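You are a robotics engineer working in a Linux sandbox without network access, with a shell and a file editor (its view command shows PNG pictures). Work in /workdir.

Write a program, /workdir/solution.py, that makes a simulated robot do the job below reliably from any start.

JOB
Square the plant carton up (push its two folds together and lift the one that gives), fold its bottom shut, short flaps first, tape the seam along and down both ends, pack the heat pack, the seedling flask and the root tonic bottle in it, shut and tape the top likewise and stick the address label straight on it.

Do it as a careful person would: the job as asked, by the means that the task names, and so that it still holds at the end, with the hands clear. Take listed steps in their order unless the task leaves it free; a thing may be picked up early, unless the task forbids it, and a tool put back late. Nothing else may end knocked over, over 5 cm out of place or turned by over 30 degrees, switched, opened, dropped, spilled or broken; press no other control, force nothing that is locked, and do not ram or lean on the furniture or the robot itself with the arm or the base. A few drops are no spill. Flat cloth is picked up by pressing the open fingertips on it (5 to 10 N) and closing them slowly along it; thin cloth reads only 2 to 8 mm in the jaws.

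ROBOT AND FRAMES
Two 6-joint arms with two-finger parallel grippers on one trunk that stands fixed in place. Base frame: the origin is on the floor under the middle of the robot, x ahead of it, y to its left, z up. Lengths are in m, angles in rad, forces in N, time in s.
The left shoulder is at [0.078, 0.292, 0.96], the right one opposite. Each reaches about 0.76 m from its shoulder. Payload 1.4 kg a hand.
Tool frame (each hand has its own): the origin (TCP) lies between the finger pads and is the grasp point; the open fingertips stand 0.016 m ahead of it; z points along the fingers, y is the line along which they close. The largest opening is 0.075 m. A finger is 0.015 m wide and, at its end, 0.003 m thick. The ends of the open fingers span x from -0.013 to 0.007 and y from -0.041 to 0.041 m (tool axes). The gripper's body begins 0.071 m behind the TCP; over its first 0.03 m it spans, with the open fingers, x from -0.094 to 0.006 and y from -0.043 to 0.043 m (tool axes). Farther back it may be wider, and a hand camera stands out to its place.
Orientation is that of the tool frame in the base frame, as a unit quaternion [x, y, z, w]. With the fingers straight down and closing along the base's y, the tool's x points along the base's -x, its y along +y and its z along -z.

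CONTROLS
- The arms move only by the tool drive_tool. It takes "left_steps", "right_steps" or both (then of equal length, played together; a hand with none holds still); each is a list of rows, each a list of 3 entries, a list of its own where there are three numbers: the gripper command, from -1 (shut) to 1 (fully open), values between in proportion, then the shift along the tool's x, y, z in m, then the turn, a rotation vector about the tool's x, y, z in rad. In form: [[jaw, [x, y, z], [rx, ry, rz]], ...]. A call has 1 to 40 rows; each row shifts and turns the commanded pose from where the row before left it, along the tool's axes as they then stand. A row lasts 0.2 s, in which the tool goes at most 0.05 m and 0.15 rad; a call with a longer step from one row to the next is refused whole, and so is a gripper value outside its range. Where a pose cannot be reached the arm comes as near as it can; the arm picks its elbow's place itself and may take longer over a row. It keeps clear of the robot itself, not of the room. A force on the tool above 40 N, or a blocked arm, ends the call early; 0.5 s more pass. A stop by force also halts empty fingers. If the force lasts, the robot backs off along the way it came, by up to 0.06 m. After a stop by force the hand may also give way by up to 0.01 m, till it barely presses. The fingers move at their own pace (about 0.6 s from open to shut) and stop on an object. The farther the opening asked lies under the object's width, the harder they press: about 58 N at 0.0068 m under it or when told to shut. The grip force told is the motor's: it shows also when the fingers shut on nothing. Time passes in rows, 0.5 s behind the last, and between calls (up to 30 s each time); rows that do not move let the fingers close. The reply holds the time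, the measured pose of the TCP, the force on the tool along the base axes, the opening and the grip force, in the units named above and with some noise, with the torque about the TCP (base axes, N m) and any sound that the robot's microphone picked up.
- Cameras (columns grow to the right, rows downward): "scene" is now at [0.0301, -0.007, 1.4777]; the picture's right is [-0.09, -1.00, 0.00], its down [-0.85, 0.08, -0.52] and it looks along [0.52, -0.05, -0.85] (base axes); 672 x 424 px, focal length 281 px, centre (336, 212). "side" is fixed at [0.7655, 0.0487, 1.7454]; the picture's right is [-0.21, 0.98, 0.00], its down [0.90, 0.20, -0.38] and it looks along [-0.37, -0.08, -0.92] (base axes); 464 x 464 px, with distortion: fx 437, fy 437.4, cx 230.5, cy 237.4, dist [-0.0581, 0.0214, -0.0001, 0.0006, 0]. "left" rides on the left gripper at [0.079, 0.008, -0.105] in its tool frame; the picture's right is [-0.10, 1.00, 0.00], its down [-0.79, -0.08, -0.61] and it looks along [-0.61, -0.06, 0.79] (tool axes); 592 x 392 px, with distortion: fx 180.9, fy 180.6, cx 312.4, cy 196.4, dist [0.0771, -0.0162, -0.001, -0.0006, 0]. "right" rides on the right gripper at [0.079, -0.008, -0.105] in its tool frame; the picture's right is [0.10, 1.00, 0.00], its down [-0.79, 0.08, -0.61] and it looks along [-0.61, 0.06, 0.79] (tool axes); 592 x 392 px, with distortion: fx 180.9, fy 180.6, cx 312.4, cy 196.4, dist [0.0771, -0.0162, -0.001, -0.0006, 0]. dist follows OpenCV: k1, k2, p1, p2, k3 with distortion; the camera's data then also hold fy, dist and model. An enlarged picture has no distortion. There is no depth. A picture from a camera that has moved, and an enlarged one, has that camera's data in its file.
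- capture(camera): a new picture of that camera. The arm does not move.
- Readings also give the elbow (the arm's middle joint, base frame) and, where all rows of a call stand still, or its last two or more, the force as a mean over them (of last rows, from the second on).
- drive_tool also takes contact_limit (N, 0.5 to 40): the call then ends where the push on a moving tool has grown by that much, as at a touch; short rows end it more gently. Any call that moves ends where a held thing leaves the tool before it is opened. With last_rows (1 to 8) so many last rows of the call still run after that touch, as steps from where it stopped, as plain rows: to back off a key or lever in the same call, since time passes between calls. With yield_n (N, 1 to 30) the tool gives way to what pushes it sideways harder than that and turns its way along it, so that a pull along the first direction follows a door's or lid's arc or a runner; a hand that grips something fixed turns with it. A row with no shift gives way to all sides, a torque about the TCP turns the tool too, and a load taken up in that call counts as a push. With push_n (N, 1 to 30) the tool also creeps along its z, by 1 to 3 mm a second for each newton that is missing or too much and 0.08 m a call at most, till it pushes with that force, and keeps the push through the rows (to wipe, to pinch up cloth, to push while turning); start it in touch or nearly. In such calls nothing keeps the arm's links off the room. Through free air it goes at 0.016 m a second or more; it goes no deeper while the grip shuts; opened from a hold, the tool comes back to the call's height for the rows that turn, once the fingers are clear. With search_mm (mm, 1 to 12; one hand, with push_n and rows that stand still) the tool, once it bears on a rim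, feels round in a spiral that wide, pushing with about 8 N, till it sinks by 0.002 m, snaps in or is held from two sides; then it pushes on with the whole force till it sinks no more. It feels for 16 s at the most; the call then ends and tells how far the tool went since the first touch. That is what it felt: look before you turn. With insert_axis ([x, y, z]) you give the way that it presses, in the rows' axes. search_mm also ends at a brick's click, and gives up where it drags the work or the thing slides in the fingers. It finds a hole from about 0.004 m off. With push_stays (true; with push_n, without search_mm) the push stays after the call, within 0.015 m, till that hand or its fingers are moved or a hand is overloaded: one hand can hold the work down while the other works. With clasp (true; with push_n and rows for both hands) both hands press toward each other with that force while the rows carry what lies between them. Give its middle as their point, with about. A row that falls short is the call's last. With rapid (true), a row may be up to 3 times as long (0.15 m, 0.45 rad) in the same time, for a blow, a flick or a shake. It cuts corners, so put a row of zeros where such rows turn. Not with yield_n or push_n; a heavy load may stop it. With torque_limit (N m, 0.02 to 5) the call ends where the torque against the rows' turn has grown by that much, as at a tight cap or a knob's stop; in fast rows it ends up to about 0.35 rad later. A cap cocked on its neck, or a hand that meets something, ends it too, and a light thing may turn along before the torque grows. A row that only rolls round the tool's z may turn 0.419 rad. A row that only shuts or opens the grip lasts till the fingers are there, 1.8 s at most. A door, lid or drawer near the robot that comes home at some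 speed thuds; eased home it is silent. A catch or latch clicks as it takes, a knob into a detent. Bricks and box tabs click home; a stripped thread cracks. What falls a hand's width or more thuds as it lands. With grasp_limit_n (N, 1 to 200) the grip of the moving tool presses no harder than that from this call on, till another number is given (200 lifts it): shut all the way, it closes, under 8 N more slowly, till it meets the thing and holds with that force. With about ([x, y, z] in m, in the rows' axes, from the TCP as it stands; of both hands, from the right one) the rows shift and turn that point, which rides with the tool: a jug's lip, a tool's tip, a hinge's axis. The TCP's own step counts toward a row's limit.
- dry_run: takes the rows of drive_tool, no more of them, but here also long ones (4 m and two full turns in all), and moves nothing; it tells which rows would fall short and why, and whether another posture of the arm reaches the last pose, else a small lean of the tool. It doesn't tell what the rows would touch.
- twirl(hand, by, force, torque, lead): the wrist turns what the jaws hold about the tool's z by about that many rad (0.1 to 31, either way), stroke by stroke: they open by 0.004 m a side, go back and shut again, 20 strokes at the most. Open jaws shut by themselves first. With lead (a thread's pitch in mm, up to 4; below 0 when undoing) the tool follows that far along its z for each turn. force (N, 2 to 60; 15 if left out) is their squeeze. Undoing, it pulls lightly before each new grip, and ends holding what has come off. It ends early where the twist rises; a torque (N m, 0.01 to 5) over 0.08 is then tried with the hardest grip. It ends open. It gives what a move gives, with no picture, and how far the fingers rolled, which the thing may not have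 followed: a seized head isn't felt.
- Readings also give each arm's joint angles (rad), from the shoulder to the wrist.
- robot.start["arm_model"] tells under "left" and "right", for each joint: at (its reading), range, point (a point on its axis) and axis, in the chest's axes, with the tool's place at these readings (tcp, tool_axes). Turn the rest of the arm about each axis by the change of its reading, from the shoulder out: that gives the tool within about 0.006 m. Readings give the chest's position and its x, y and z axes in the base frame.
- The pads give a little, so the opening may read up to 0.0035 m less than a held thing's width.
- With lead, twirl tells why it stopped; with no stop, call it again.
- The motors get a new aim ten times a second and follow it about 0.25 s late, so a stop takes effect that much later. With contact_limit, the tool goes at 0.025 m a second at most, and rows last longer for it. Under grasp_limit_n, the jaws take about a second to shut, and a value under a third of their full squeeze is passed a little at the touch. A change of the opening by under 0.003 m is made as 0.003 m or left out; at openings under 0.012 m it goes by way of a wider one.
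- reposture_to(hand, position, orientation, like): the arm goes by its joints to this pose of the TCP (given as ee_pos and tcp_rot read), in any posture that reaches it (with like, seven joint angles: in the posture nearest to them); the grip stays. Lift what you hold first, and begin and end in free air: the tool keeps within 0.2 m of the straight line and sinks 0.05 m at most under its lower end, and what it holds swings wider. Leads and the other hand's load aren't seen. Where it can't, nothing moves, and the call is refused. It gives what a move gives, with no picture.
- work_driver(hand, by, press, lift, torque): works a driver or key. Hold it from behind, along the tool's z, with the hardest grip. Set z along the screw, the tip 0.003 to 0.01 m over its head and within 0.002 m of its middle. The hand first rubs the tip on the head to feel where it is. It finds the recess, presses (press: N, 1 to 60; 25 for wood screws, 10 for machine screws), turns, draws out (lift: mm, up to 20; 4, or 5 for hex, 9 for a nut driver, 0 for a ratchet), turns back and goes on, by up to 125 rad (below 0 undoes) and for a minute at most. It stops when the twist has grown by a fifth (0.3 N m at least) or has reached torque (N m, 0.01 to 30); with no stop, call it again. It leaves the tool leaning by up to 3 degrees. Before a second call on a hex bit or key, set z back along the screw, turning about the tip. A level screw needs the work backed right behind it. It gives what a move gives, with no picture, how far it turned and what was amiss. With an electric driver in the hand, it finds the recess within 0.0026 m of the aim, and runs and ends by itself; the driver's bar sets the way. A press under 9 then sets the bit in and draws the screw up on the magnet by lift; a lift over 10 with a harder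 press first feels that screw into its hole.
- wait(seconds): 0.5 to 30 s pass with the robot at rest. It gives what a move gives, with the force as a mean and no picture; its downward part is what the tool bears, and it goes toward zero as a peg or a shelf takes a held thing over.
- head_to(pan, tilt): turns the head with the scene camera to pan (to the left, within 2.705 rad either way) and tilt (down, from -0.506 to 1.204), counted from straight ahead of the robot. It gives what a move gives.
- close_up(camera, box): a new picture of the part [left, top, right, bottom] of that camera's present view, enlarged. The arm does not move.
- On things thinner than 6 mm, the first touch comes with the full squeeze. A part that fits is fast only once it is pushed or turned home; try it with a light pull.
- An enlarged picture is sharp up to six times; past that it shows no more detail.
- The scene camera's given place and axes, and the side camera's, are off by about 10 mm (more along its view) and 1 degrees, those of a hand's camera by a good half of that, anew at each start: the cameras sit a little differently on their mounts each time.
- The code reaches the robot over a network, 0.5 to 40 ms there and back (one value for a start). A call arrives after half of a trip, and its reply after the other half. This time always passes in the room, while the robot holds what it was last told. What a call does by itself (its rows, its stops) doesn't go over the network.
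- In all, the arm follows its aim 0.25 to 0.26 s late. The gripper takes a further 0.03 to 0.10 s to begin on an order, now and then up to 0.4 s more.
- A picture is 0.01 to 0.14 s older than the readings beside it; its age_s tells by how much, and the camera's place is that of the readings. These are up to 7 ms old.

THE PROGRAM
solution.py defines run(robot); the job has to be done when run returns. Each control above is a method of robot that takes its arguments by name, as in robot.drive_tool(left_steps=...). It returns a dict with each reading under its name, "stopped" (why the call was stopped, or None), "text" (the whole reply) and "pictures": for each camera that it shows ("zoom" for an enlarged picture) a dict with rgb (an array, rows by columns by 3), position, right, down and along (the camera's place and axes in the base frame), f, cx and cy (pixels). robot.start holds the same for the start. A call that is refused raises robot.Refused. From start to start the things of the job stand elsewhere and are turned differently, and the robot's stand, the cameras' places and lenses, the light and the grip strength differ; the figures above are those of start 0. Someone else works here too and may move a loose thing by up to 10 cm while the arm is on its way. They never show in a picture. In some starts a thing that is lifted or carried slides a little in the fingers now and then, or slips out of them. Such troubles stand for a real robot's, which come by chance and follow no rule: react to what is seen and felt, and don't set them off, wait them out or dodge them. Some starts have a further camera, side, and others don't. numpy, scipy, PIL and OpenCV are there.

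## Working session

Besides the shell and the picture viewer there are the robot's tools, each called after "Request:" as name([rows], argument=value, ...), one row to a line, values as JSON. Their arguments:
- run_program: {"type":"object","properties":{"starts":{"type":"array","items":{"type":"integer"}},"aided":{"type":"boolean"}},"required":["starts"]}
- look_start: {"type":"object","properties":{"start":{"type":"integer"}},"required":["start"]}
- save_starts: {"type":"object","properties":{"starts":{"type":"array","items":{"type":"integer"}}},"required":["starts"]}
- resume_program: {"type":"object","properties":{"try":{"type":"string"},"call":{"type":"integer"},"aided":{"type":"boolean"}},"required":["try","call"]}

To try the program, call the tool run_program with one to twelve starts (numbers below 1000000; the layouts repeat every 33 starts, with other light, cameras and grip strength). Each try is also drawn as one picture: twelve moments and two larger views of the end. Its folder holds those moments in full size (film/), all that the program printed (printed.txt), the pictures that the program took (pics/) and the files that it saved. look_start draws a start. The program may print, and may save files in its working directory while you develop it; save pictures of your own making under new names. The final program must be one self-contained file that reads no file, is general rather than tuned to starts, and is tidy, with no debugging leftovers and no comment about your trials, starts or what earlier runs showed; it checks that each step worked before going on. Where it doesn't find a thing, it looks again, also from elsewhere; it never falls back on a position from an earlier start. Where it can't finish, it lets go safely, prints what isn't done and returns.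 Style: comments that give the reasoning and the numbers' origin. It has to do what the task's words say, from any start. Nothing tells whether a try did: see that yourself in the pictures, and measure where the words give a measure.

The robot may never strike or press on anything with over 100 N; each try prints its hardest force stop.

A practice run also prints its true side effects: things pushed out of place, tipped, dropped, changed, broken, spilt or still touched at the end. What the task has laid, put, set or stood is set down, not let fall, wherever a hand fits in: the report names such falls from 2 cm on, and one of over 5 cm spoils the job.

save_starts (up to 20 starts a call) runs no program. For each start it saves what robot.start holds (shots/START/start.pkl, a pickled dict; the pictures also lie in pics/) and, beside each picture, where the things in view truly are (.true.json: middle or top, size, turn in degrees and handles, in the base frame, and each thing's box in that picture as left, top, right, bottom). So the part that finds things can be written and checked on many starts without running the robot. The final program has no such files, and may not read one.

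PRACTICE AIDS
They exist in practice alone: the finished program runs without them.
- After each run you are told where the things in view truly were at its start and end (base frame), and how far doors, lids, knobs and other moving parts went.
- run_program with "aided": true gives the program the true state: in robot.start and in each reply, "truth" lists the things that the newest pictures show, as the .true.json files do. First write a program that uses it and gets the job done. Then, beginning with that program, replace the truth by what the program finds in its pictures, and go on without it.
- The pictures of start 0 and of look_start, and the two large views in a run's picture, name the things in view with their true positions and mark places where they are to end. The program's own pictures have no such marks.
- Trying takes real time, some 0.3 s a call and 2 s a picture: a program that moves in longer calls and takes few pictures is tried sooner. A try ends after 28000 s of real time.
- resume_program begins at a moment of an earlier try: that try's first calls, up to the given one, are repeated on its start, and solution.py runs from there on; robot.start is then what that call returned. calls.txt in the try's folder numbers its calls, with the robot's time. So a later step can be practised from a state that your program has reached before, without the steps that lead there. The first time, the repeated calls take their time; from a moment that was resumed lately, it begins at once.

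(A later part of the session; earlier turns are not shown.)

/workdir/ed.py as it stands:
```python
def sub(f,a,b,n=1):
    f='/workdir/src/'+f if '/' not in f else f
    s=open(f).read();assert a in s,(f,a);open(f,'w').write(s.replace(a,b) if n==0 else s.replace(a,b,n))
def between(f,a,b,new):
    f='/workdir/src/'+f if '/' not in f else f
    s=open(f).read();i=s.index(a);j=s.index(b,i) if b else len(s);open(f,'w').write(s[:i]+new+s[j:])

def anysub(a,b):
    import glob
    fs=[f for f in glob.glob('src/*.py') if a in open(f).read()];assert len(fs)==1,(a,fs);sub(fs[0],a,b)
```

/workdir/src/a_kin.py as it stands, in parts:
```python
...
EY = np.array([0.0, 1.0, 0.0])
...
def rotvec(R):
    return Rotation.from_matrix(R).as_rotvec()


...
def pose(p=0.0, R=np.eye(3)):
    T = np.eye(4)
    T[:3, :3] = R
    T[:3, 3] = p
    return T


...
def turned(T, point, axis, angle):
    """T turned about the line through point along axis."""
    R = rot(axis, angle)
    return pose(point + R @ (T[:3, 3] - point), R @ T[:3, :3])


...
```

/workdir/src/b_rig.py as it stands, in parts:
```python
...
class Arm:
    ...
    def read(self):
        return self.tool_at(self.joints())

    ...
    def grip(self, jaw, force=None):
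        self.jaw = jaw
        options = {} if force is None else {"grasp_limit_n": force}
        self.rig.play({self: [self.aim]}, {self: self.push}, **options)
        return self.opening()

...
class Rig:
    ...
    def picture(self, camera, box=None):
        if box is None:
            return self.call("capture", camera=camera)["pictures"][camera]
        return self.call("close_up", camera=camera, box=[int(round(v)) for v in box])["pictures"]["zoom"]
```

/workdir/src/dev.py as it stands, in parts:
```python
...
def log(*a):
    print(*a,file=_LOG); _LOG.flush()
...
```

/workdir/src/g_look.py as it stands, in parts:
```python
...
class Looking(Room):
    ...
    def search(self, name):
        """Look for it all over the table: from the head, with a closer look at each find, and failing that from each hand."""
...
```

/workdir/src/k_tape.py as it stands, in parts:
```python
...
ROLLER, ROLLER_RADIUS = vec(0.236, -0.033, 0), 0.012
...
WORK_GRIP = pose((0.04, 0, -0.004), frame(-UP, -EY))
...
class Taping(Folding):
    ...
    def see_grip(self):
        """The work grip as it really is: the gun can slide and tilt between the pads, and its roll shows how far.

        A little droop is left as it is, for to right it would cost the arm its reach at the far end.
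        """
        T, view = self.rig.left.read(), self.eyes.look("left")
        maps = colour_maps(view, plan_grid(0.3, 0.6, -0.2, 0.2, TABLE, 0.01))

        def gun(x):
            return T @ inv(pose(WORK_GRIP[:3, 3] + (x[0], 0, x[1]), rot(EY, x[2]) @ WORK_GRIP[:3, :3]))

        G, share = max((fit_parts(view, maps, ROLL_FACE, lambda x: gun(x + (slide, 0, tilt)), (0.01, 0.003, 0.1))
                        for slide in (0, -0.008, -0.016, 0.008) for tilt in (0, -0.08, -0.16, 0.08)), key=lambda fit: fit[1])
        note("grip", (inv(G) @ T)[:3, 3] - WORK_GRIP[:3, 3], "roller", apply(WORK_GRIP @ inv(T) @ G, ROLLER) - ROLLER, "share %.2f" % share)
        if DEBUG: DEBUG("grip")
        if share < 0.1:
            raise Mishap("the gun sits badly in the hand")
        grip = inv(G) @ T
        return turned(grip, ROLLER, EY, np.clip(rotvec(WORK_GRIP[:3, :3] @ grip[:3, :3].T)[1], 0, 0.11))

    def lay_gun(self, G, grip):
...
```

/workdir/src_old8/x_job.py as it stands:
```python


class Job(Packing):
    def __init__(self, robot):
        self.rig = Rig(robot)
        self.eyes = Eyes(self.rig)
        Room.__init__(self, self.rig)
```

```bash
cd /workdir && python3 - <<'EOF'
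import glob,re
rows=[]
for f in sorted(glob.glob('runs/*/log.txt')):
    L=open(f).read().split('\n')
    for i,l in enumerate(L):
        m=re.match(r'\[(\d+)\] grip \[(.*?)\] roller \[(.*?)\] share (\S+)',l)
        if not m: continue
        ro=[float(v) for v in m.group(3).split()]
        tilt=None
        for k in L[i+1:i+3]:
            t=re.search(r"G .*'tilt': (\d+)",k)
            if t: tilt=int(t.group(1));break
        rips=[];res='ok'
        for k in L[i+1:i+70]:
            if re.match(r'\[\d+\] grip \[',k) or k.startswith('====='): break
            r=re.match(r'\[\d+\] rips (.*) (\d+)',k)
            if r: rips.append(int(r.group(2)))
        rows.append((f.split('/')[1],ro[0],ro[2],float(m.group(4)),tilt,rips))
print(len(rows))
import numpy as np
A=[r for r in rows if r[4] is not None]
print('aided',len(A))
for r in sorted(A,key=lambda r:r[2]): print(r[0],'%.0f %.0f'%(r[1]*1e3,r[2]*1e3),r[3],r[4],r[5],end=' | ')
print()
R=[r for r in rows if int(r[0][:3])>=160]
for lo,hi in ((-100,-25),(-25,-15),(-15,-10),(-10,-5),(-5,0),(0,3),(3,6),(6,9),(9,100)):
    S=[r for r in R if lo<=r[2]*1e3<hi]
    ok=[r for r in S if len(r[5])==3 and r[5][0]>=3 and r[5][1]>=6 and r[5][2]>=2]
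    print(lo,hi,len(S),'ok',len(ok),'mean rips',np.mean([r[5] for r in ok],0).round(1) if ok else None,[ (r[0],r[5]) for r in S if r not in ok][:8])
EOF
```

```text
471
aided 331
140_start245 1 -42 0.42 101 [6] | 140_start245 8 -40 0.31 90 [] | 140_start245 7 -38 0.34 89 [6] | 140_start248 -3 -37 0.38 90 [8] | 140_start248 -2 -35 0.34 90 [3] | 140_start248 -2 -34 0.42 96 [5] | 148_start256 -2 -30 0.43 96 [6, 7, 3] | 140_start245 3 -27 0.42 97 [5] | 140_start245 3 -27 0.36 90 [7] | 140_start245 4 -27 0.28 90 [] | 165_start297 -0 -26 0.54 95 [5, 8, 2] | 154_start275 1 -24 0.39 96 [5, 8, 2] | 163_start288 -4 -22 0.37 94 [5, 7, 2] | 148_start262 2 -22 0.39 95 [5, 7, 3] | 136_start232 -4 -21 0.49 93 [1] | 136_start240 -2 -16 0.36 93 [6] | 140_start247 5 -15 0.28 90 [7] | 148_start254 2 -15 0.4 92 [6, 7, 2] | 148_start257 -3 -14 0.36 94 [6, 8, 3] | 101_start76 -1 -14 0.34 92 [5] | 136_start240 -2 -14 0.37 88 [7] | 140_start245 6 -14 0.33 90 [7] | 101_start76 -1 -13 0.33 89 [9] | 140_start245 6 -13 0.38 93 [5] | 136_start235 -1 -13 0.38 90 [3] | 140_start245 7 -13 0.33 90 [] | 101_start77 -5 -12 0.41 90 [6] | 136_start235 -2 -12 0.41 90 [7] | 136_start231 -4 -12 0.33 90 [0] | 101_start77 -5 -12 0.41 91 [5] | 112_start147 3 -11 0.36 93 [7] | 101_start76 -0 -11 0.29 89 [2] | 136_start235 -2 -11 0.4 92 [5] | 128_start226 -2 -11 0.41 89 [4] | 112_start155 -2 -11 0.39 89 [4] | 138_start231 -4 -11 0.31 89 [5] | 128_start226 -2 -10 0.41 89 [7] | 163_start294 -4 -10 0.36 89 [5, 6, 2] | 163_start294 -3 -10 0.33 89 [6, 7, 3] | 112_start155 -2 -10 0.4 89 [7] | 136_start231 -4 -9 0.33 90 [2] | 128_start202 -2 -9 0.34 89 [4] | 136_start231 -4 -9 0.38 89 [0] | 136_start240 -1 -9 0.38 89 [3] | 136_start231 -4 -9 0.36 90 [3] | 154_start281 -1 -9 0.42 89 [6, 7, 2] | 101_start69 -0 -9 0.46 88 [5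] | 101_start77 -5 -9 0.38 90 [2] | 165_start305 -4 -8 0.5 89 [5, 8, 2] | 112_start155 -3 -8 0.42 89 [3] | 114_start177 -6 -8 0.51 90 [3] | 092_start34 -5 -8 0.45 89 [5] | 114_start162 -2 -8 0.34 90 [5] | 114_start177 -4 -8 0.42 90 [5] | 114_start177 -5 -8 0.44 92 [7] | 138_start231 -4 -8 0.38 89 [7] | 128_start202 -2 -8 0.39 89 [8] | 101_start69 -0 -8 0.47 90 [7] | 165_start302 -3 -8 0.34 89 [5, 8, 2] | 165_start325 -3 -8 0.38 89 [4, 7, 2] | 101_start73 -2 -7 0.45 89 [5] | 148_start261 1 -7 0.36 89 [5, 6, 2] | 112_start147 4 -7 0.38 91 [4] | 128_start226 -2 -7 0.36 89 [2] | 165_start303 -1 -7 0.34 91 [6, 7, 3] | 136_start232 -4 -7 0.41 89 [5] | 136_start231 -5 -7 0.37 89 [0] | 136_start232 -4 -7 0.44 91 [7] | 165_start300 0 -7 0.36 89 [5, 8, 3] | 154_start281 -2 -7 0.41 89 [5, 8, 2] | 165_start300 1 -7 0.36 89 [5, 7, 3] | 140_start247 7 -6 0.32 92 [5] | 140_start248 -3 -6 0.35 89 [6] | 136_start231 -4 -6 0.36 89 [] | 101_start69 1 -6 0.46 88 [4] | 165_start298 0 -6 0.41 89 [5, 7, 2] | 136_start232 -5 -6 0.46 90 [2] | 165_start303 2 -6 0.32 90 [5, 7, 2] | 092_start34 -6 -6 0.47 90 [2] | 101_start73 0 -6 0.44 89 [4] | 136_start234 -2 -6 0.38 89 [6] | 148_start255 -3 -6 0.41 89 [5, 7, 2] | 128_start230 1 -6 0.3 89 [5] | 092_start34 -5 -6 0.45 90 [6] | 101_start73 -2 -6 0.41 90 [7] | 136_start239 -3 -6 0.45 89 [7] | 148_start254 2 -6 0.34 90 [6] | 163_start288 -4 -6 0.29 90 [5, 6, 2] | 114_start186 -4 -6 0.47 90 [5] | 128_start220 -1 -6 0.35 88 [8] | 101_start73 -0 -5 0.45 77 [0] | 128_start220 -1 -5 0.35 89 [5] | 140_start248 -4 -5 0.38 89 [8] | 136_start231 -5 -5 0.38 90 [1] | 136_start234 -2 -5 0.38 91 [7] | 140_start243 -4 -5 0.56 90 [2] | 148_start254 3 -5 0.35 90 [5, 8, 2] | 114_start162 -1 -5 0.35 90 [8] | 114_start184 -3 -5 0.36 90 [5] | 128_start230 2 -5 0.31 87 [7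] | 101_start71 -2 -5 0.42 88 [5] | 101_start71 -2 -5 0.43 88 [7] | 128_start202 -2 -5 0.46 88 [3] | 140_start243 -4 -5 0.42 88 [5] | 101_start73 -1 -5 0.5 89 [4] | 140_start247 4 -5 0.23 90 [] | 112_start156 -5 -4 0.41 90 [5] | 128_start220 2 -4 0.34 89 [4] | 128_start227 -3 -4 0.44 90 [6] | 112_start156 -2 -4 0.39 90 [7] | 148_start256 -2 -4 0.41 90 [6, 7, 3] | 114_start186 -4 -4 0.53 90 [3] | 128_start227 -3 -4 0.45 89 [8] | 114_start186 -4 -4 0.46 90 [7] | 136_start234 -3 -4 0.43 90 [4] | 148_start256 -2 -4 0.39 90 [6] | 148_start261 -0 -4 0.36 89 [6, 6, 2] | 112_start156 -5 -4 0.41 90 [6] | 114_start162 -3 -4 0.4 89 [4] | 140_start243 -4 -4 0.45 89 [6] | 092_start53 1 -4 0.4 91 [0] | 112_start156 -2 -4 0.41 90 [6] | 163_start287 5 -4 0.36 89 [6, 8, 2] | 114_start184 -2 -4 0.36 89 [7] | 136_start239 -2 -4 0.41 89 [5] | 140_start243 -3 -4 0.54 90 [2] | 140_start250 -1 -4 0.42 90 [5] | 140_start243 -5 -4 0.46 91 [8] | 148_start254 3 -3 0.34 89 [6] | 138_start231 -4 -3 0.49 89 [4] | 140_start242 -1 -3 0.35 89 [8] | 140_start250 -1 -3 0.43 90 [7] | 148_start253 -0 -3 0.39 89 [6, 8, 3] | 108_start99 3 -3 0.36 90 [2] | 112_start156 -6 -3 0.39 90 [3] | 140_start242 0 -3 0.35 89 [5] | 112_start147 -3 -3 0.38 90 [6] | 136_start233 -0 -3 0.36 90 [7] | 112_start147 -2 -3 0.38 89 [5] | 136_start239 -1 -3 0.43 89 [7] | 136_start240 -2 -3 0.35 89 [8] | 140_start243 -3 -3 0.44 91 [7] | 148_start260 0 -3 0.35 90 [5, 7, 2] | 136_start240 -2 -3 0.34 90 [6] | 140_start250 -0 -3 0.41 90 [7] | 165_start305 -3 -3 0.5 89 [5, 7, 2] | 108_start99 1 -2 0.35 89 [7] | 112_start156 -3 -2 0.39 90 [3] | 140_start250 -2 -2 0.41 90 [2] | 101_start69 1 -2 0.47 88 [4] | 112_start147 -2 -2 0.38 90 [7] | 136_start233 3 -2 0.39 90 [3] | 136_start237 2 -2 0.31 89 [7] | 136_start241 -2 -2 0.36 89 [6] | 140_start242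 0 -2 0.34 88 [7] | 163_start289 0 -2 0.39 89 [5, 7, 3] | 165_start298 1 -2 0.41 89 [5, 7, 2] | 136_start233 0 -2 0.38 90 [6] | 136_start239 -1 -2 0.41 89 [3] | 154_start276 -2 -2 0.4 89 [5, 7, 2] | 114_start190 2 -2 0.49 89 [6] | 163_start287 -1 -2 0.38 89 [6, 7, 2] | 136_start241 -1 -2 0.37 88 [5] | 136_start241 -2 -2 0.36 90 [7] | 148_start253 1 -2 0.37 89 [6, 7, 2] | 148_start262 -0 -2 0.34 89 [5, 7, 3] | 163_start289 -2 -2 0.41 90 [6, 7, 3] | 136_start241 -2 -2 0.36 90 [7] | 148_start258 0 -1 0.42 89 [5, 8, 2] | 140_start242 -0 -1 0.35 89 [5] | 140_start244 1 -1 0.27 91 [7] | 163_start293 -2 -1 0.43 90 [5, 6, 2] | 165_start299 0 -1 0.38 90 [5, 8, 3] | 114_start184 -0 -1 0.36 89 [6] | 114_start190 1 -1 0.48 89 [7] | 128_start212 -4 -1 0.37 89 [8] | 128_start227 -3 -1 0.41 89 [3] | 136_start237 3 -1 0.31 91 [6] | 136_start239 -1 -1 0.42 89 [6] | 140_start248 -2 -1 0.42 89 [2] | 148_start255 -3 -1 0.41 89 [5, 8, 2] | 165_start325 -0 -1 0.38 88 [5, 8, 2] | 128_start212 -4 -1 0.36 89 [5] | 140_start252 1 -1 0.36 89 [5] | 140_start252 1 -1 0.35 90 [7] | 108_start99 2 -1 0.36 89 [7] | 128_start230 2 -1 0.34 88 [3] | 148_start258 -0 -1 0.46 89 [5, 7, 3] | 148_start260 0 -1 0.36 90 [5, 7, 2] | 140_start252 -0 -0 0.35 90 [6] | 163_start293 -3 -0 0.39 90 [5, 7, 2] | 114_start190 2 -0 0.45 89 [3] | 140_start250 -0 -0 0.42 90 [2] | 165_start306 5 -0 0.34 90 [5, 7, 2] | 136_start238 7 -0 0.29 90 [7] | 101_start69 1 -0 0.46 77 [0] | 136_start237 6 -0 0.3 89 [3] | 140_start245 2 -0 0.37 89 [5] | 148_start255 -4 -0 0.42 89 [6] | 140_start249 3 -0 0.34 89 [5] | 136_start238 7 0 0.31 90 [5] | 163_start291 2 0 0.34 88 [5, 6, 3] | 101_start66 3 0 0.31 89 [0] | 136_start239 0 0 0.39 89 [4] | 128_start218 2 1 0.33 89 [6] | 136_start241 -4 1 0.49 89 [3] | 165_start297 0 1 0.49 89 [6, 7, 2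] | 114_start184 1 1 0.35 89 [8] | 154_start275 0 1 0.35 89 [6, 8, 2] | 154_start276 -2 1 0.38 89 [5, 8, 2] | 140_start249 1 1 0.35 90 [] | 148_start259 4 1 0.33 88 [5, 7, 3] | 165_start304 1 1 0.41 91 [5, 7, 3] | 140_start249 4 1 0.33 89 [7] | 114_start181 3 1 0.33 90 [] | 140_start249 1 1 0.36 89 [] | 148_start263 2 1 0.39 89 [5, 6, 2] | 140_start250 1 1 0.4 89 [5] | 136_start236 2 1 0.33 92 [8] | 101_start71 -2 2 0.38 88 [3] | 140_start245 3 2 0.36 89 [5] | 140_start245 3 2 0.36 89 [7] | 140_start245 2 2 0.35 89 [6] | 163_start291 1 2 0.33 89 [5, 8, 3] | 110_start99 1 2 0.34 91 [7] | 112_start147 -2 2 0.39 89 [3] | 136_start240 -1 2 0.36 89 [4] | 165_start299 -2 2 0.37 90 [5, 8, 2] | 114_start184 -2 2 0.31 89 [4] | 136_start236 3 2 0.34 90 [7] | 128_start218 2 2 0.34 89 [8] | 140_start246 0 2 0.38 90 [6] | 140_start246 1 2 0.38 90 [5] | 140_start252 1 2 0.36 89 [5] | 140_start252 3 2 0.34 90 [2] | 148_start263 2 2 0.39 89 [5, 7, 2] | 128_start200 0 2 0.39 89 [4] | 136_start241 -2 2 0.47 89 [3] | 165_start304 2 2 0.41 90 [5, 8, 2] | 140_start246 3 2 0.37 90 [6] | 165_start302 -1 2 0.38 88 [5, 7, 2] | 148_start263 3 2 0.37 89 [6] | 110_start99 2 3 0.34 89 [6] | 112_start146 4 3 0.29 89 [6] | 140_start244 5 3 0.26 90 [2] | 140_start242 1 3 0.31 90 [2] | 140_start249 4 3 0.33 89 [] | 114_start163 3 3 0.33 90 [6] | 140_start246 -1 3 0.36 90 [7] | 128_start218 5 3 0.32 89 [4] | 140_start244 2 3 0.27 91 [7] | 140_start246 4 3 0.34 90 [6] | 140_start246 3 3 0.35 90 [8] | 163_start295 4 3 0.31 90 [6, 8, 2] | 128_start200 -1 3 0.43 92 [7] | 136_start238 9 3 0.25 90 [3] | 140_start244 2 3 0.29 89 [5] | 136_start236 5 4 0.33 91 [3] | 140_start246 2 4 0.38 90 [3] | 165_start301 0 4 0.35 90 [5, 7, 2] | 140_start251 6 4 0.29 91 [1] | 163_start286 2 4 0.28 89 [5, 6, 3] | 140_start242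 2 4 0.32 89 [2] | 140_start251 3 4 0.29 92 [6] | 140_start244 4 4 0.28 90 [2] | 163_start296 4 4 0.38 89 [6, 8, 2] | 140_start246 1 4 0.36 90 [7] | 110_start99 4 4 0.33 90 [2] | 140_start246 3 4 0.37 89 [5] | 163_start286 3 4 0.29 89 [5, 6, 3] | 114_start163 3 4 0.34 91 [7] | 140_start249 2 4 0.34 89 [6] | 148_start259 3 4 0.34 88 [5, 6, 2] | 128_start200 0 4 0.54 90 [3] | 140_start249 4 4 0.32 89 [] | 140_start252 4 5 0.33 89 [2] | 165_start306 4 5 0.34 90 [5, 8, 2] | 128_start212 -4 5 0.39 90 [3] | 136_start236 6 5 0.33 90 [3] | 140_start245 4 5 0.34 89 [2] | 136_start236 4 5 0.33 89 [5] | 140_start244 1 5 0.29 90 [5] | 140_start246 7 5 0.36 90 [3] | 176_start355 3 5 0.24 90 [6, 6, 3] | 114_start184 1 5 0.3 89 [3] | 140_start244 3 5 0.24 89 [6] | 140_start246 4 5 0.38 90 [6] | 140_start246 3 5 0.37 90 [8] | 140_start249 2 5 0.32 89 [] | 140_start249 1 5 0.36 89 [] | 140_start251 4 5 0.31 89 [5] | 140_start244 4 6 0.28 90 [2] | 140_start249 3 6 0.27 89 [] | 140_start246 2 6 0.38 90 [7] | 140_start251 4 6 0.28 92 [7] | 140_start251 4 6 0.3 89 [5] | 140_start244 3 6 0.24 90 [8] | 140_start245 4 6 0.31 89 [2] | 140_start246 4 6 0.38 90 [3] | 148_start257 2 7 0.36 87 [6, 8, 2] | 136_start236 4 7 0.34 89 [5] | 114_start163 5 7 0.32 90 [3] | 140_start249 4 7 0.31 89 [2] | 140_start251 4 7 0.29 90 [6] | 140_start246 1 7 0.35 91 [7] | 165_start301 4 7 0.3 89 [5, 7, 3] | 112_start146 6 8 0.27 90 [2] | 140_start246 6 8 0.36 90 [2] | 140_start251 4 8 0.29 89 [6] | 140_start249 3 8 0.28 89 [] | 140_start251 7 8 0.29 90 [3] | 112_start146 4 8 0.27 89 [8] | 140_start246 1 8 0.36 89 [6] | 140_start249 4 8 0.33 90 [] | 101_start68 1 9 0.34 85 [] | 148_start259 4 9 0.33 89 [6, 7, 0] | 140_start251 7 9 0.29 91 [2] | 163_start290 4 9 0.24 90 [5, 7, 2] | 140_start246 4 10 0.38 90 [2] | 114_start158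 2 10 0.27 90 [] | 176_start355 6 11 0.26 90 [5, 5] | 092_start36 -0 11 0.39 84 [5] | 140_start246 5 11 0.34 90 [3] | 092_start36 0 12 0.38 90 [7] | 163_start290 3 13 0.26 89 [5, 7, 2] | 112_start146 6 14 0.25 92 [3] | 112_start146 5 15 0.24 88 [5] | 092_start36 -0 17 0.32 89 [3] | 163_start296 4 18 0.37 85 [6, 7, 2] | 112_start146 6 20 0.25 92 [7] | 112_start146 7 31 0.23 89 [1] | 
-100 -25 1 ok 1 mean rips [5. 8. 2.] []
-25 -15 3 ok 2 mean rips [5.  7.5 2. ] [('175_start354', [6])]
-15 -10 5 ok 5 mean rips [5.2 6.8 2.2] []
-10 -5 28 ok 28 mean rips [5.1 7.2 2.2] []
-5 0 43 ok 43 mean rips [5.2 7.  2.3] []
0 3 21 ok 21 mean rips [5.2 7.2 2.3] []
3 6 18 ok 18 mean rips [5.3 7.1 2.3] []
6 9 6 ok 5 mean rips [5.4 7.6 2.4] [('175_start355', [5, 3])]
9 100 14 ok 6 mean rips [5.5 7.2 2.2] [('175_start354', [4, 7, 0]), ('175_start355', [1]), ('175_start355', [5, 0]), ('175_start355', [5, 6, 0]), ('175_start355', [1]), ('175_start355', [4, 4]), ('175_start355', [1]), ('176_start355', [5, 5])]
```

```bash
cd /workdir && cat src/x_job.py; ls runs/176_start355/s_*
```

```text
# ------------------------------------------------------------- the whole job

class Job(Labelling):
    def __init__(self, robot):
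        self.rig = Rig(robot)
        self.eyes = Eyes(self.rig)
        Room.__init__(self, self.rig)
        self.gun_home, self.lost, self.free_up_to, self.taped = None, None, math.inf, set()
        self.put_at, self.label_misses, self.label_is_down = {}, 0, False

    def prepare(self):
        rig = self.rig
        rig.call("head_to", pan=0.1, tilt=1.0)
        rig.play({arm: arm.arc(PARK[arm.hand]) for arm in rig.arms})
        if not any(calibrate(rig, self.eyes) for _ in range(3)):
            raise Mishap("the cameras cannot be matched to the flat carton")
        self.set_carton(lying(flat_pose(*see_flat(self.eyes)[0]), FLAT_ANGLE))
        self.set_table(*find_table(self.eyes.look()))
        for name in PARTS:
            self.search(name)

    def draw_back(self, arm):
        """Take the push off, let go of the carton, rise clear of it and draw away from the other arm."""
        arm.restart()
        if arm.load not in (None, "label") and self.has_lost(arm):
            self.lost = (arm.load, arm.aim @ inv(self.taken[1]))
            self.laid(arm, self.lost[1])
        if apart(arm.aim, PARK[arm.hand])[0] < 0.03:
            return
        arm.move(arm.aim)
        if arm.load is None:
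            arm.grip(max(arm.jaw, jaw_for(arm.opening() + 0.012)))
            for back in (0.035, 0.015, 0.015):        # a finger that stayed under a flap would take the carton along
                way_out = lean_in(arm, arm.aim @ pose((0, 0, -back)))
                if back < 0.02 and (self.carton.gaps(self.balls(arm)[:FINGER_BALLS]).min() > 0.015 or self.gap(arm, way_out, ("carton",)) < 0):
                    break
                arm.move(way_out, step=0.012)
        for _ in range(10):
            is_clear = clearance(self.balls(arm), self.things.values()) > 0.02
            if is_clear and balls_gap(self.balls(arm), self.beside(arm)) > 0.07:
                break
            arm.move(lean_in(arm, shifted(arm.aim, 0.025 * (SIDE[arm.hand] * EY if is_clear else UP))))

    def let_go(self):
        """Draw the hands back and put down what the left one holds."""
        for arm in self.rig.arms:
            self.draw_back(arm)
        self.park(self.rig.right)
        if self.rig.left.load:
            self.rig.left.confirm_told()
        if self.rig.left.load == "gun":
            self.lay_gun(*self.taken)
        elif self.rig.left.load:
            self.set_down(self.rig.left.load, *self.taken, 0.06)

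    def recover(self):
        self.let_go()
        self.doubt_flaps()
        is_tube = abs(self.carton.T[2, 2]) < 0.5 and not self.taped
        self.look_round(shear=is_tube and self.carton.angle > rad(10))
        if self.lost:
            self.find_lost(*self.lost)
            self.lost = None

    def do(self, step, has_worked):
        """Every step starts from what is seen, so after a mishap it can simply be begun again."""
        mishap = None
        for _ in range(7):
            try:
                if mishap:
                    self.recover()
                if not has_worked():
                    step()
                    self.look_round()
                if has_worked():
                    return
                raise Mishap("it did not work")
            except (Mishap, self.rig.robot.Refused) as error:
                mishap = error
                note("MISHAP", str(error)[:150])
                if DEBUG: DEBUG("mishap")
        raise mishap

    def give_up(self):
        """Leave the place as tidy as may be, with the hands clear."""
        try:
            self.let_go()
            if self.gun_home is not None and not self.gun_is_home():
                if clearance(shape_of("gun", self.gun_home).shell(), [self.things[name] for name in ITEMS if name in self.things]) > 0:
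                    self.carry_gun(self.gun_home)
            self.park()
        except (Mishap, self.rig.robot.Refused) as error:
            print("Could not tidy up, as %s." % error)

    def gun_is_ready(self):
        G = self.places["gun"]
        return G[1, 3] > self.bench_edge and self.rig.left.margin(G @ WORK_GRIP) > 0.02

    def gun_is_home(self):
        d, a = apart(self.places["gun"], self.gun_home)
        return d < 0.025 and a < rad(12)

    def make_room(self):
        flat = self.carton.as_flat()
        y = self.flat_goal(vec(*flat[:2, 3], yaw_of(flat)))[1]
        note("room", y, self.bench_edge - y)
        self.free_up_to = min(y + FLAT_HALF[1] + 0.125, self.bench_edge - 0.16)
        if not self.clear_table(self.free_up_to):
            self.lay_flat_carton()
            if not self.clear_table(self.free_up_to):
                raise Mishap("an item cannot be reached")

    def stand_bottom_up(self):
        if self.carton.angle < rad(80):
            self.square_up()
        self.turn_carton(0, FOLDING_SPOT)

    def tip_on_end(self):
        self.bring_carton(FOLDING_SPOT, 0.0, 0.03, rad(7))
        self.turn_carton(1, TIPPING_SPOT)

    def tape(self):
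        if not self.gun_is_ready():
            self.carry_gun(self.crosswise())
        self.bring_carton(self.taping_spot(), TAPING_HEADING, 0.014, rad(4))
        self.take_gun(WORK_GRIP)
        self.raise_gun()
        self.tape_seam()
        self.lay_gun(*self.taken)

    def closing(self, end, name):
        def folded(flap):
            return self.carton.flaps[end][flap] > rad(40)

        return [("fold the %s's short flaps in" % name, self.fold_short_flaps, lambda: folded(RIGHT)),
                ("crease the %s's far flap" % name, self.crease_far_flap, lambda: folded(FRONT) or folded(BACK)),
                ("crease the %s's near flap" % name, self.crease_near_flap, lambda: folded(FRONT) and folded(BACK)),
                ("shut and tape the " + name, self.tape, lambda: end in self.taped)]

    def steps(self):
        """What is to be done, how, and the test that it has worked."""
        return [("lay the tape gun ready", lambda: self.carry_gun(self.crosswise()), self.gun_is_ready),
                ("make room", self.make_room, lambda: not self.in_the_way(self.free_up_to)),
                ("square the carton up", self.square_up, lambda: self.carton.angle > rad(86)),
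                ("stand it bottom up", self.stand_bottom_up, lambda: self.carton.T[2, 2] < -0.9),
                *self.closing(BOTTOM, "bottom"),
                ("tip it on end", self.tip_on_end, lambda: self.carton.T[2, 2] > -0.5),
                ("stand it upright", lambda: self.right_carton(self.spot(PACKING_SPOT), PACKING_HEADING), lambda: self.carton.T[2, 2] > 0.9),
                *(("pack the " + name, partial(self.pack, name), lambda name=name: name not in self.places) for name in PACKING),
                *self.closing(TOP, "top"),
                ("put the tape gun back", lambda: self.carry_gun(self.gun_home), self.gun_is_home),
                ("stick the label on", self.stick_label, lambda: self.label_on_carton() is not None),
                ("press it down", self.press_label, lambda: self.label_is_down)]
runs/176_start355/s_375_grip.png
runs/176_start355/s_407_mishap.png
runs/176_start355/s_447_grip.png
```

```bash
cd /workdir && ./mont 2 600 runs/176_start355/s_375_grip.png runs/176_start355/s_407_mishap.png; cat src/l_pack.py
```

```text
# -------------------------------------------------------------------- packing
# Hand and camera together are 0.2 m long, and the carton 0.22 m. To reach its floor with the heat pack, the hand
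# goes in lengthwise. Flask and bottle are tall enough for the camera to stay outside, over a long flap; they stand
# at mid-length, where the short flaps pass them by as they are creased.

ITEM_GRIP = 12          # N
PACKING_HEADING = rad(-37)      # of the carton's length: straight away from the left shoulder


def item_grip(name, slope, back, depth):
    """In the item's frame: the fingertips this far back from its middle and under its top."""
    return tip_pose(vec(-back, 0, HALF[name][2] - depth), pointing(0, rad(slope), math.pi), TIP_MIDDLE)


def width_at(name, grip):
    """The item's width in this grip: the bottle is narrower at its cap."""
    return 0.023 if name == "bottle" and grip is PACKING[name][0] else 2 * HALF[name][1]


def side_grip(slope, roll):
    """For a fallen flask or bottle: astride its middle, the fingers leaning toward its foot by slope."""
    return tip_pose(vec(0.009, 0, -0.004), pointing(0, rad(slope), rad(roll)), TIP_MIDDLE)


def pushed(I, spot, d):
    """Where the heat pack comes to lie when this spot of it is pushed along d; its corners, 0.05 m out, take the friction."""
    for _ in range(8):
        lever = np.cross(UP, I[:3, :3] @ spot)
        turn = lever @ d / 8 / (0.05 ** 2 + lever @ lever)
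        I = pose(I[:3, 3] + d / 8 - turn * lever, rot(UP, turn) @ I[:3, :3])
    return I


# For each item: the grip, and the item's place in a frame on the carton's floor.
PACKING = {"heat pack": (item_grip("heat pack", 72, 0.025, 0.015), pose((0.058, -0.02, 0.018), rot(EX, rad(-8)))),
           "flask": (item_grip("flask", 93, 0, 0.016), pose((-0.002, 0.038, 0.040), rot(UP, rad(-90)))),
           "bottle": (item_grip("bottle", 90, 0, 0.013), pose((-0.014, -0.04, 0.043), rot(UP, rad(90))))}


class Packing(Taping):
    """The left hand puts the items in from above; those that stand too far off for that are fetched nearer first."""

    def floor(self):
        return shifted(level_frame(self.carton, 1), (TABLE + BOARD - self.carton.T[2, 3]) * UP)

    def room_at(self, arm, T, *skip):
        """The room at T and on the way up from it. The fingers alone may come close to the table."""
        if arm.margin(T) < 0.04:
            return -1.0
        body = self.balls(arm, T)[len(self.held[arm.hand]) + FINGER_BALLS:]
        return min((body[:, 2] - body[:, 3]).min() - TABLE,
                   *(self.gap(arm, P, ("table", "arm", *skip), MAX_OPENING) for P in (T, self.above(arm, T, 0.03), self.above(arm, T, 0.06))))

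    def above(self, arm, T, height):
        return lean_in(arm, shifted(T, height * UP))

    def plan_take(self, name, grips, skews=(0,)):
        """The room, the tool's pose and the grip for taking this item; of equal ones, the first grip."""
        arm, I, best = self.rig.left, self.things[name].T, (-1.0, None, None)
        turns = np.arange(0, 360, 12) if self.things[name].is_round else np.add.outer(skews, (0, 180)).ravel()
        for grip in grips:
            for turn in np.radians(turns):
                T = I @ pose(R=rot(UP, turn)) @ grip
                P = lean_in(arm, T)
                tilt = apart(P, T)[1]
                if tilt < rad(7):
                    best = max(best, (min(self.room_at(arm, P), 0.008) + 0.001 * min(arm.margin(P), 0.5) - 0.01 * tilt, P, grip), key=lambda b: b[0])
            if best[0] > 0.008:
                break
        return best

    def take(self, name, T, grip):
        arm, held = self.rig.left, inv(self.places[name]) @ T
        arm.jaw, arm.push_at = jaw_for(width_at(name, grip) + 0.02) if has_fallen(self.places[name]) else OPEN, TIP_MIDDLE
        height = 0.16 if name == "flask" else 0.08      # in the hand's shadow its cap is as grey as the table
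        T = self.reach_for(name, arm, lambda: (self.above(arm, self.places[name] @ held, height), self.places[name] @ held))
        arm.move(self.above(arm, T, 0.03))
        self.close_in(arm, name, T)
        self.pick_up(arm, name, grip, width_at(name, grip), ITEM_GRIP)
        self.held["left"] = placed_balls(inv(grip), shape_of(name, pose()).shell())
        arm.move(self.above(arm, T, 0.03), self.above(arm, T, 0.06), step=0.015)

    def set_down(self, name, I, grip, height, shove=np.zeros(3)):
        """Lower the item from this height to its place I, shove it on, let go of it with little play, and rise again.

        If the hand is held up on its way down, it tries a little to the item's side that faces the robot.
        """
        arm = self.rig.left
        for aside in (0, 0.008, 0.008):
            I = shifted(I, -aside * unit(vec(I[0, 3] - BASE_X, I[1, 3] - BASE_Y, 0)))
            way = [lean_in(arm, shifted(I @ grip, h * UP), I[:3, 3] + h * UP) for h in np.linspace(height, 0, 7)]
            self.travel(arm, way[0])
            arm.move(way[1])
            arm.settle(0.002)
            if DEBUG: DEBUG("over")
            arm.move(*way[2:], step=0.012)
            note("down", name, arm.read()[:3, 3] - arm.aim[:3, 3])
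            if arm.read()[2, 3] - arm.aim[2, 3] < 0.013:
                break
            arm.move(*way[-2::-1], step=0.02)
        else:
            raise Mishap("the %s does not get down to its place" % name)
        arm.settle(0.002, 2)
        arm.move_by(shove - 0.002 * UP, step=0.004)
        if DEBUG: DEBUG("in")
        if arm.opening() < 0.01:
            raise Mishap("the %s has slipped from the jaws" % name)
        self.laid(arm, I)
        if has_fallen(I):
            self.put(name, I)
        arm.grip(jaw_for(arm.opening() + 0.011))
        if arm.is_squeezing():
            arm.grip(jaw_for(arm.opening() + 0.008))
        arm.move(*way[-2::-1], step=0.02)

    def free_spot(self, name, grip, stored, stances):
        """The room and the item's pose at a spot far to the left, where this grip can set it down in one of these stances.

        It must be possible to take it again from there, and those that are stored too.
        """
        arm, best = self.rig.left, (-1.0, None, -1.0)
        others = [t for other, t in self.things.items() if other != name]
        hands = [self.balls(arm, self.plan_take(other, [PACKING[other][0]])[1], MAX_OPENING) for other in stored]
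        middles = [np.array([(*t.T[:3, 3], t.half[1] + 0.005)]) for t in others if t.is_round]
        for y in self.bench_edge - np.arange(0.035, 0.2, 0.02):
            for x, stance in product(np.arange(self.table_edge + 0.04, 0.6, 0.02), stances):
                F, worth = flat_pose(x, y, math.atan2(y - BASE_Y, x - BASE_X)), 0.1 * y - 0.02 * abs(x - (0.55 if name == "heat pack" else 0.3))
                I, item = F @ stance, shape_of(name, F @ stance)
                again = I @ side_grip(45, 0) if has_fallen(I) else F @ STANCE[name] @ PACKING[name][0]
                room = min(0.015, arm.margin(again) / 8 + 0.005, arm.margin(I @ grip) / 8)
                if room > 0 and room + worth > best[0]:
                    room = min(room, clearance(item.shell(), others) - 0.005, *map(item.gap, hands + middles))
                if room > -0.01 and room + worth > best[0]:
                    room = min(room, *(self.room_at(arm, lean_in(arm, T), name) for T in (I @ grip, again)))
                    best = max(best, (room + worth, I, room), key=lambda b: b[0])
        note("spot", name, best[1] is not None and best[1][:2, 3], best[2])
        return best[2], best[1]

    def plan_fetch(self, name):
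        """The room, the tool's pose, the grip, and the stances in which the item may be set down."""
        if has_fallen(self.places[name]):
            return (-1.0,) if name == "heat pack" else self.plan_righting(name)
        grips = [item_grip(name, slope, back, depth) for slope in (70, 60, 50, 42, 35, 28) for back, depth in
                 (((0, 0.03), (0, 0.042)) if self.things[name].is_round else ((0.02, 0.016), (0, 0.016), (-0.02, 0.016)))]
        return (*self.plan_take(name, grips, (0, -12, 12)), [STANCE[name]])

    def plan_righting(self, name):
        """Fingers that come from its lid's side can stand it up. If it lies wrong for that, it is first turned round.

        To reach one that lies crosswise and far off, the hand leans round its axis.
        """
        upright = [pose(R=rot(UP, a)) @ STANCE[name] for a in np.radians((0, 40, -40, 65, -65, 90, -90))]
        round_about = [pose(R=rot(UP, a)) @ FALLEN[name] for a in np.radians((180, 150, -150, 120, -120))]
        best = (-1.0,)
        for lean, (slopes, stances) in product(np.radians((0, 12, -12, 24, -24, 34, -34, 44, -44)),
                                               (((45, 35, 55, 28), upright), ((0, 20, -20, -40, -55), round_about))):
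            for grip in (side_grip(slope, roll) for slope in slopes for roll in (0, 180)):
                T = self.places[name] @ pose(R=rot(UP, lean)) @ grip
                if (room := self.room_at(self.rig.left, T)) > max(best[0], 0):
                    best = max(best, (min(room, self.free_spot(name, grip, [], stances)[0]), T, grip, stances), key=lambda b: b[0])
                if best[0] > 0.005:
                    return best
        return best

    def pushing_pose(self, point, d):
        """An arm, and the pose from which its shut fingertips can push this point of the heat pack along d."""
        item, fingers = self.things["heat pack"], hand_balls(0.0)
        for arm in self.rig.arms:
            bearing = math.atan2(point[1] - SIDE[arm.hand] * BASE_Y, point[0] - BASE_X)
            for slope, roll in ((s, r) for s in (60, 50, 42, 36, 31, 27) for r in (180, 135, -135, 105, -105)):
                T = tip_pose(point - 0.003 * UP, pointing(bearing, rad(slope), rad(roll)))
                back = next((b for b in np.arange(0.01, 0.06, 0.004) if item.gap(placed_balls(shifted(T, -b * unit(d)), fingers)) > 0.005), 1.0)
                T, stroke = shifted(T, -back * unit(d)), d + 0.008 * unit(d)
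                way = [shifted(T, s) for s in (0.03 * UP, *np.linspace(0 * d, stroke, 4))]
                skips = [("arm", "heat pack")] * 2 + [("arm", "heat pack", "carton")] * 3      # the flat carton is pushed along
                if min(map(arm.margin, way)) > 0.06 and min(self.gap(arm, P, skip, 0.0) for P, skip in zip(way, skips)) > 0.004:
                    return arm, T, stroke
        return None

    def heat_pack_strokes(self):
        """The spots on it and the strokes that would help, the best first."""
        I, (a, b, c) = self.places["heat pack"], HALF["heat pack"]
        others = [t for name, t in self.things.items() if name not in ("heat pack", "carton")]
        if has_fallen(I):       # from standing on its edge it tips over at a push high up
            return sorted(((vec(u, 0.02 * I[2, 1], s * c), -0.03 * s * I[:3, 2]) for s in (-1, 1) for u in (0, -0.02, 0.02)),
                          key=lambda stroke: -min(0.03, clearance(shape_of("heat pack", shifted(I, 1.5 * stroke[1])).shell(), others)))

        def cost(I):
            x, y = I[:2, 3] - (BASE_X, BASE_Y)
            crowded = max(0, 0.035 - clearance(shape_of("heat pack", I).shell(), others))
            return math.hypot(x, y) + 0.1 * math.sin(yaw_of(I) - math.atan2(y, x)) ** 2 + 3 * crowded

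        spots = [(vec(u, s * b, 0), -s * EY) for s in (-1, 1) for u in (-0.034, -0.024, -0.012, 0, 0.012, 0.024, 0.034)]
        spots += [(vec(s * a, u, 0), -s * EX) for s in (-1, 1) for u in (-0.016, 0, 0.016)]
        strokes = [(spot, length * I[:3, :3] @ rot(UP, rad(slant)) @ inward)
                   for spot, inward in spots for slant in (-35, 0, 35) for length in (0.03, 0.05, 0.07)]
        gains = [cost(I) - cost(pushed(I, *stroke)) for stroke in strokes]
        # Near a corner the fingertips often slip off, so such a stroke counts half.
        ranked = sorted(zip(gains, strokes), key=lambda s: -s[0] * (0.5 if np.linalg.norm(s[1][0]) > math.hypot(0.03, b) else 1))
        return [stroke for gain, stroke in ranked if gain > 0.005]

    def nudge_heat_pack(self):
        """Where it lies too far off and crosswise for the jaws, push it nearer and round. Returns whether there was a way."""
        I = self.places["heat pack"]
        for spot, d in self.heat_pack_strokes():
            if plan := self.pushing_pose(apply(I, spot), d):
                break
        else:
            return False
        arm, T, stroke = plan
        note("nudge", arm.hand, I[:2, 3], math.degrees(yaw_of(I)), spot, d, math.degrees(yaw_of(pushed(I, spot, d))))
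        arm.jaw, arm.push_at, held = SHUT, TIP_MIDDLE, inv(I) @ T
        T = self.reach_for("heat pack", arm, lambda: (self.above(arm, self.places["heat pack"] @ held, 0.07), self.places["heat pack"] @ held))
        arm.move(shifted(T, 0.025 * UP))
        arm.settle(0.002)
        arm.move(T, step=0.008)
        arm.settle(0.002, 2)
        if DEBUG: DEBUG("nudge")
        arm.move_by(stroke, step=0.006, push=0.5 * unit(d))
        if DEBUG: DEBUG("nudged")
        self.put("heat pack", pushed(self.places["heat pack"], spot, d))
        arm.move(self.above(arm, shifted(arm.aim, -0.006 * unit(d)), 0.04), step=0.012)
        return True

    def in_the_way(self, edge):
        """The items that do not stand to the left of edge, or not so that the packing grip can take them.

        One that stands where it was just put has the best place that there is.
        """
        return [name for name in ITEMS if name in self.places and
                (has_fallen(self.places[name]) or apart(self.places[name], self.put_at.get(name, pose()))[0] > 0.02 and
                 (self.things[name].points()[:, 1].min() < edge or self.plan_take(name, [PACKING[name][0]])[0] < 0.004))]

    def clear_table(self, edge):
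        for _ in range(16):
            plans = {name: self.plan_fetch(name) for name in self.in_the_way(edge)}
            stored = [name for name in ITEMS if name in self.places and name not in plans]
            if not plans:
                return True
            name = max(plans, key=lambda name: round(plans[name][0], 3) + 0.001 * self.places[name][1, 3])
            note("fetch", name, plans[name][0])
            if plans[name][0] > 0.002:
                _, T, grip, stances = plans[name]
                I = self.free_spot(name, grip, stored, stances)[1]
                if I is None:
                    break
                self.take(name, T, grip)
                self.set_down(name, I, grip, 0.06)
                self.put_at[name] = self.places[name]
            elif not ("heat pack" in plans and self.nudge_heat_pack()):
                break
            self.look_round()
        return False

    def pack(self, name):
        grip, place = PACKING[name]
        self.bring_carton(PACKING_SPOT, PACKING_HEADING, 0.025, rad(10))
        self.open_short_flaps()
        self.put_at.clear()
        self.clear_table(0.0)
        room, T, _ = self.plan_take(name, [grip])
        if room < -0.004 or has_fallen(self.places[name]):
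            raise Mishap("the hand finds no room at the %s" % name)
        self.take(name, T, grip)
        shove = 0.014 * (name == "heat pack") * self.floor()[:3, 0]       # against the far wall, to leave the bottle room
        self.set_down(name, self.floor() @ place, grip, 0.21, shove)
```

View /tmp/a.png

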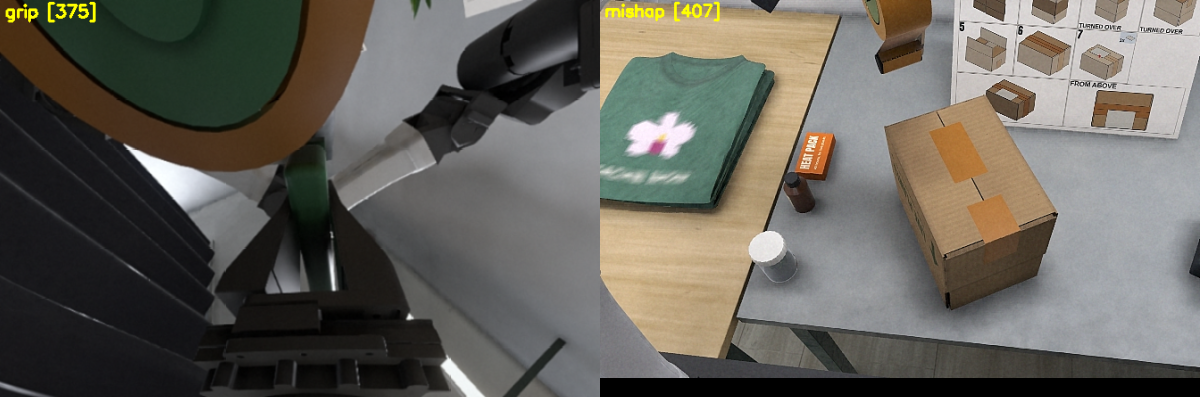

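```bash
cd /workdir && cp -r src src_old25 && python3 - <<'EOF'
exec(open('ed.py').read())
sub('k_tape.py','''        A little droop is left as it is, for to right it would cost the arm its reach at the far end.
        """''','''        A little droop is left as it is, for to right it would cost the arm its reach at the far end. The heavy
        head does not tilt up: if it seems to, that is because half of the roll lies outside the picture.
        """''')
sub('k_tape.py','''        return turned(grip, ROLLER, EY, np.clip(rotvec(WORK_GRIP[:3, :3] @ grip[:3, :3].T)[1], 0, 0.11))
''','''        droop = rotvec(WORK_GRIP[:3, :3] @ grip[:3, :3].T)[1]
        return turned(grip, ROLLER, EY, min(droop, 0.11)) if droop > 0 else pose(grip[:3, 3], WORK_GRIP[:3, :3])
''')
EOF
grep -n "def turned" -A4 src/*.py | head; cat exp/off.py | head -40; python3 - <<'EOF'
import glob,re,pickle
for f in sorted(glob.glob('runs/17[45]_*/log.txt')):
    L=open(f).read()
    s=re.findall(r'spot (heat pack|flask|bottle) \[(.*?)\] (\S+)',L)
    last={}
    for n,p,r in s[:6]: last.setdefault(n,(n[0],[round(float(v),2) for v in p.split()],round(float(r)*1000)))
    print(f[14:17],int(f[14:17])%33,*last.values())
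EOF
```

```text
src/a_kin.py:59:def turned(T, point, axis, angle):
src/a_kin.py-60-    """T turned about the line through point along axis."""
src/a_kin.py-61-    R = rot(axis, angle)
src/a_kin.py-62-    return pose(point + R @ (T[:3, 3] - point), R @ T[:3, :3])
src/a_kin.py-63-
import glob,sys
s=''.join(open(f).read() for f in sorted(glob.glob('/workdir/src/[a-y]_*.py')))+open('/workdir/src/dev.py').read().replace("_LOG=open('log.txt','w')","_LOG=sys.stdout")
exec(s)
def state(run,ck):
    global _W
    w=Job.__new__(Job);w.lost=None;w.put_at={};Arm.is_stiff=False;Arm.sag=0.0;Rig.sounds=""
    w.__dict__.update(_load(pickle.loads(open(glob.glob('/workdir/runs/%s'%run)[0]+'/ck_%s.pkl'%ck,'rb').read())[1],None));_W=w
    return w
import os,json
def view_at(run,n,w):
    """The zoom of call n of a whole run, placed with w's calibration."""
    d='/workdir/runs/'+run;rec=pickle.load(open(d+'/rec.pkl','rb'))
    z=[r for r in rec if 'zoom' in r['pics']];k=[r['n'] for r in z].index(n)
    f=sorted(glob.glob(d+'/pics/*_zoom.png'),key=lambda f:int(os.path.basename(f).split('_')[0]))[k]
    return w.eyes.placed('scene',dict(z[k]['pics']['zoom'],rgb=cv2.imread(f)[:,:,::-1].copy()))
332 2 ('f', [0.31, 0.43], 15) ('h', [0.55, 0.43], 15) ('b', [0.39, 0.43], 15)
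333 3 ('f', [0.34, 0.38], 15) ('h', [0.58, 0.38], 15) ('b', [0.4, 0.38], 13)
334 4 ('f', [0.38, 0.38], 15) ('b', [0.46, 0.38], 15) ('h', [0.58, 0.3], 15)
335 5 ('b', [0.34, 0.49], 15) ('f', [0.42, 0.49], 15) ('h', [0.54, 0.49], 14)
336 6 ('b', [0.39, 0.53], 15) ('f', [0.47, 0.51], 15) ('h', [0.59, 0.43], 15)
337 7 ('f', [0.34, 0.39], 15) ('h', [0.56, 0.39], 11) ('b', [0.46, 0.39], 15)
338 8 ('h', [0.55, 0.49], 15) ('f', [0.33, 0.49], 15) ('b', [0.41, 0.49], 15)
339 9 ('f', [0.34, 0.51], 15) ('b', [0.42, 0.51], 15) ('h', [0.56, 0.51], 15)
340 10 ('b', [0.33, 0.48], 15) ('h', [0.55, 0.48], 15) ('f', [0.41, 0.48], 15)
341 11 ('f', [0.38, 0.49], 15) ('h', [0.54, 0.49], 15) ('b', [0.46, 0.46], 15)
342 12 ('f', [0.38, 0.35], 15) ('h', [0.54, 0.27], 15) ('b', [0.44, 0.35], 11)
343 13 ('b', [0.38, 0.34], 15) ('f', [0.46, 0.34], 15) ('h', [0.58, 0.28], 15)
344 14 ('h', [0.55, 0.55], 15) ('f', [0.39, 0.55], 15) ('b', [0.47, 0.51], 14)
345 15 ('h', [0.55, 0.45], 15) ('f', [0.39, 0.45], 15) ('b', [0.47, 0.39], 15)
346 16 ('h', [0.54, 0.48], 15) ('f', [0.3, 0.48], 15) ('b', [0.38, 0.48], 15)
347 17 ('f', [0.34, 0.39], 15) ('h', [0.54, 0.39], 15) ('b', [0.44, 0.39], 15)
348 18 ('h', [0.55, 0.44], 15) ('f', [0.33, 0.44], 15) ('b', [0.43, 0.44], 15)
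349 19 ('h', [0.56, 0.41], 15) ('f', [0.34, 0.41], 15) ('b', [0.44, 0.41], 15)
350 20 ('f', [0.33, 0.4], 15) ('b', [0.41, 0.4], 15) ('h', [0.59, 0.38], 15)
351 21 ('h', [0.54, 0.43], 15) ('f', [0.32, 0.43], 15) ('b', [0.4, 0.43], 15)
352 22 ('f', [0.34, 0.34], 15) ('h', [0.54, 0.34], 15) ('b', [0.44, 0.3], 15)
353 23 ('h', [0.56, 0.39], 15) ('f', [0.34, 0.39], 15) ('b', [0.42, 0.39], 10)
354 24 ('b', [0.33, 0.4], 15) ('h', [0.55, 0.4], 15) ('f', [0.41, 0.4], 15)
355 25 ('f', [0.33, 0.33], 15) ('h', [0.55, 0.33], 15) ('b', [0.45, 0.33], 15)
```

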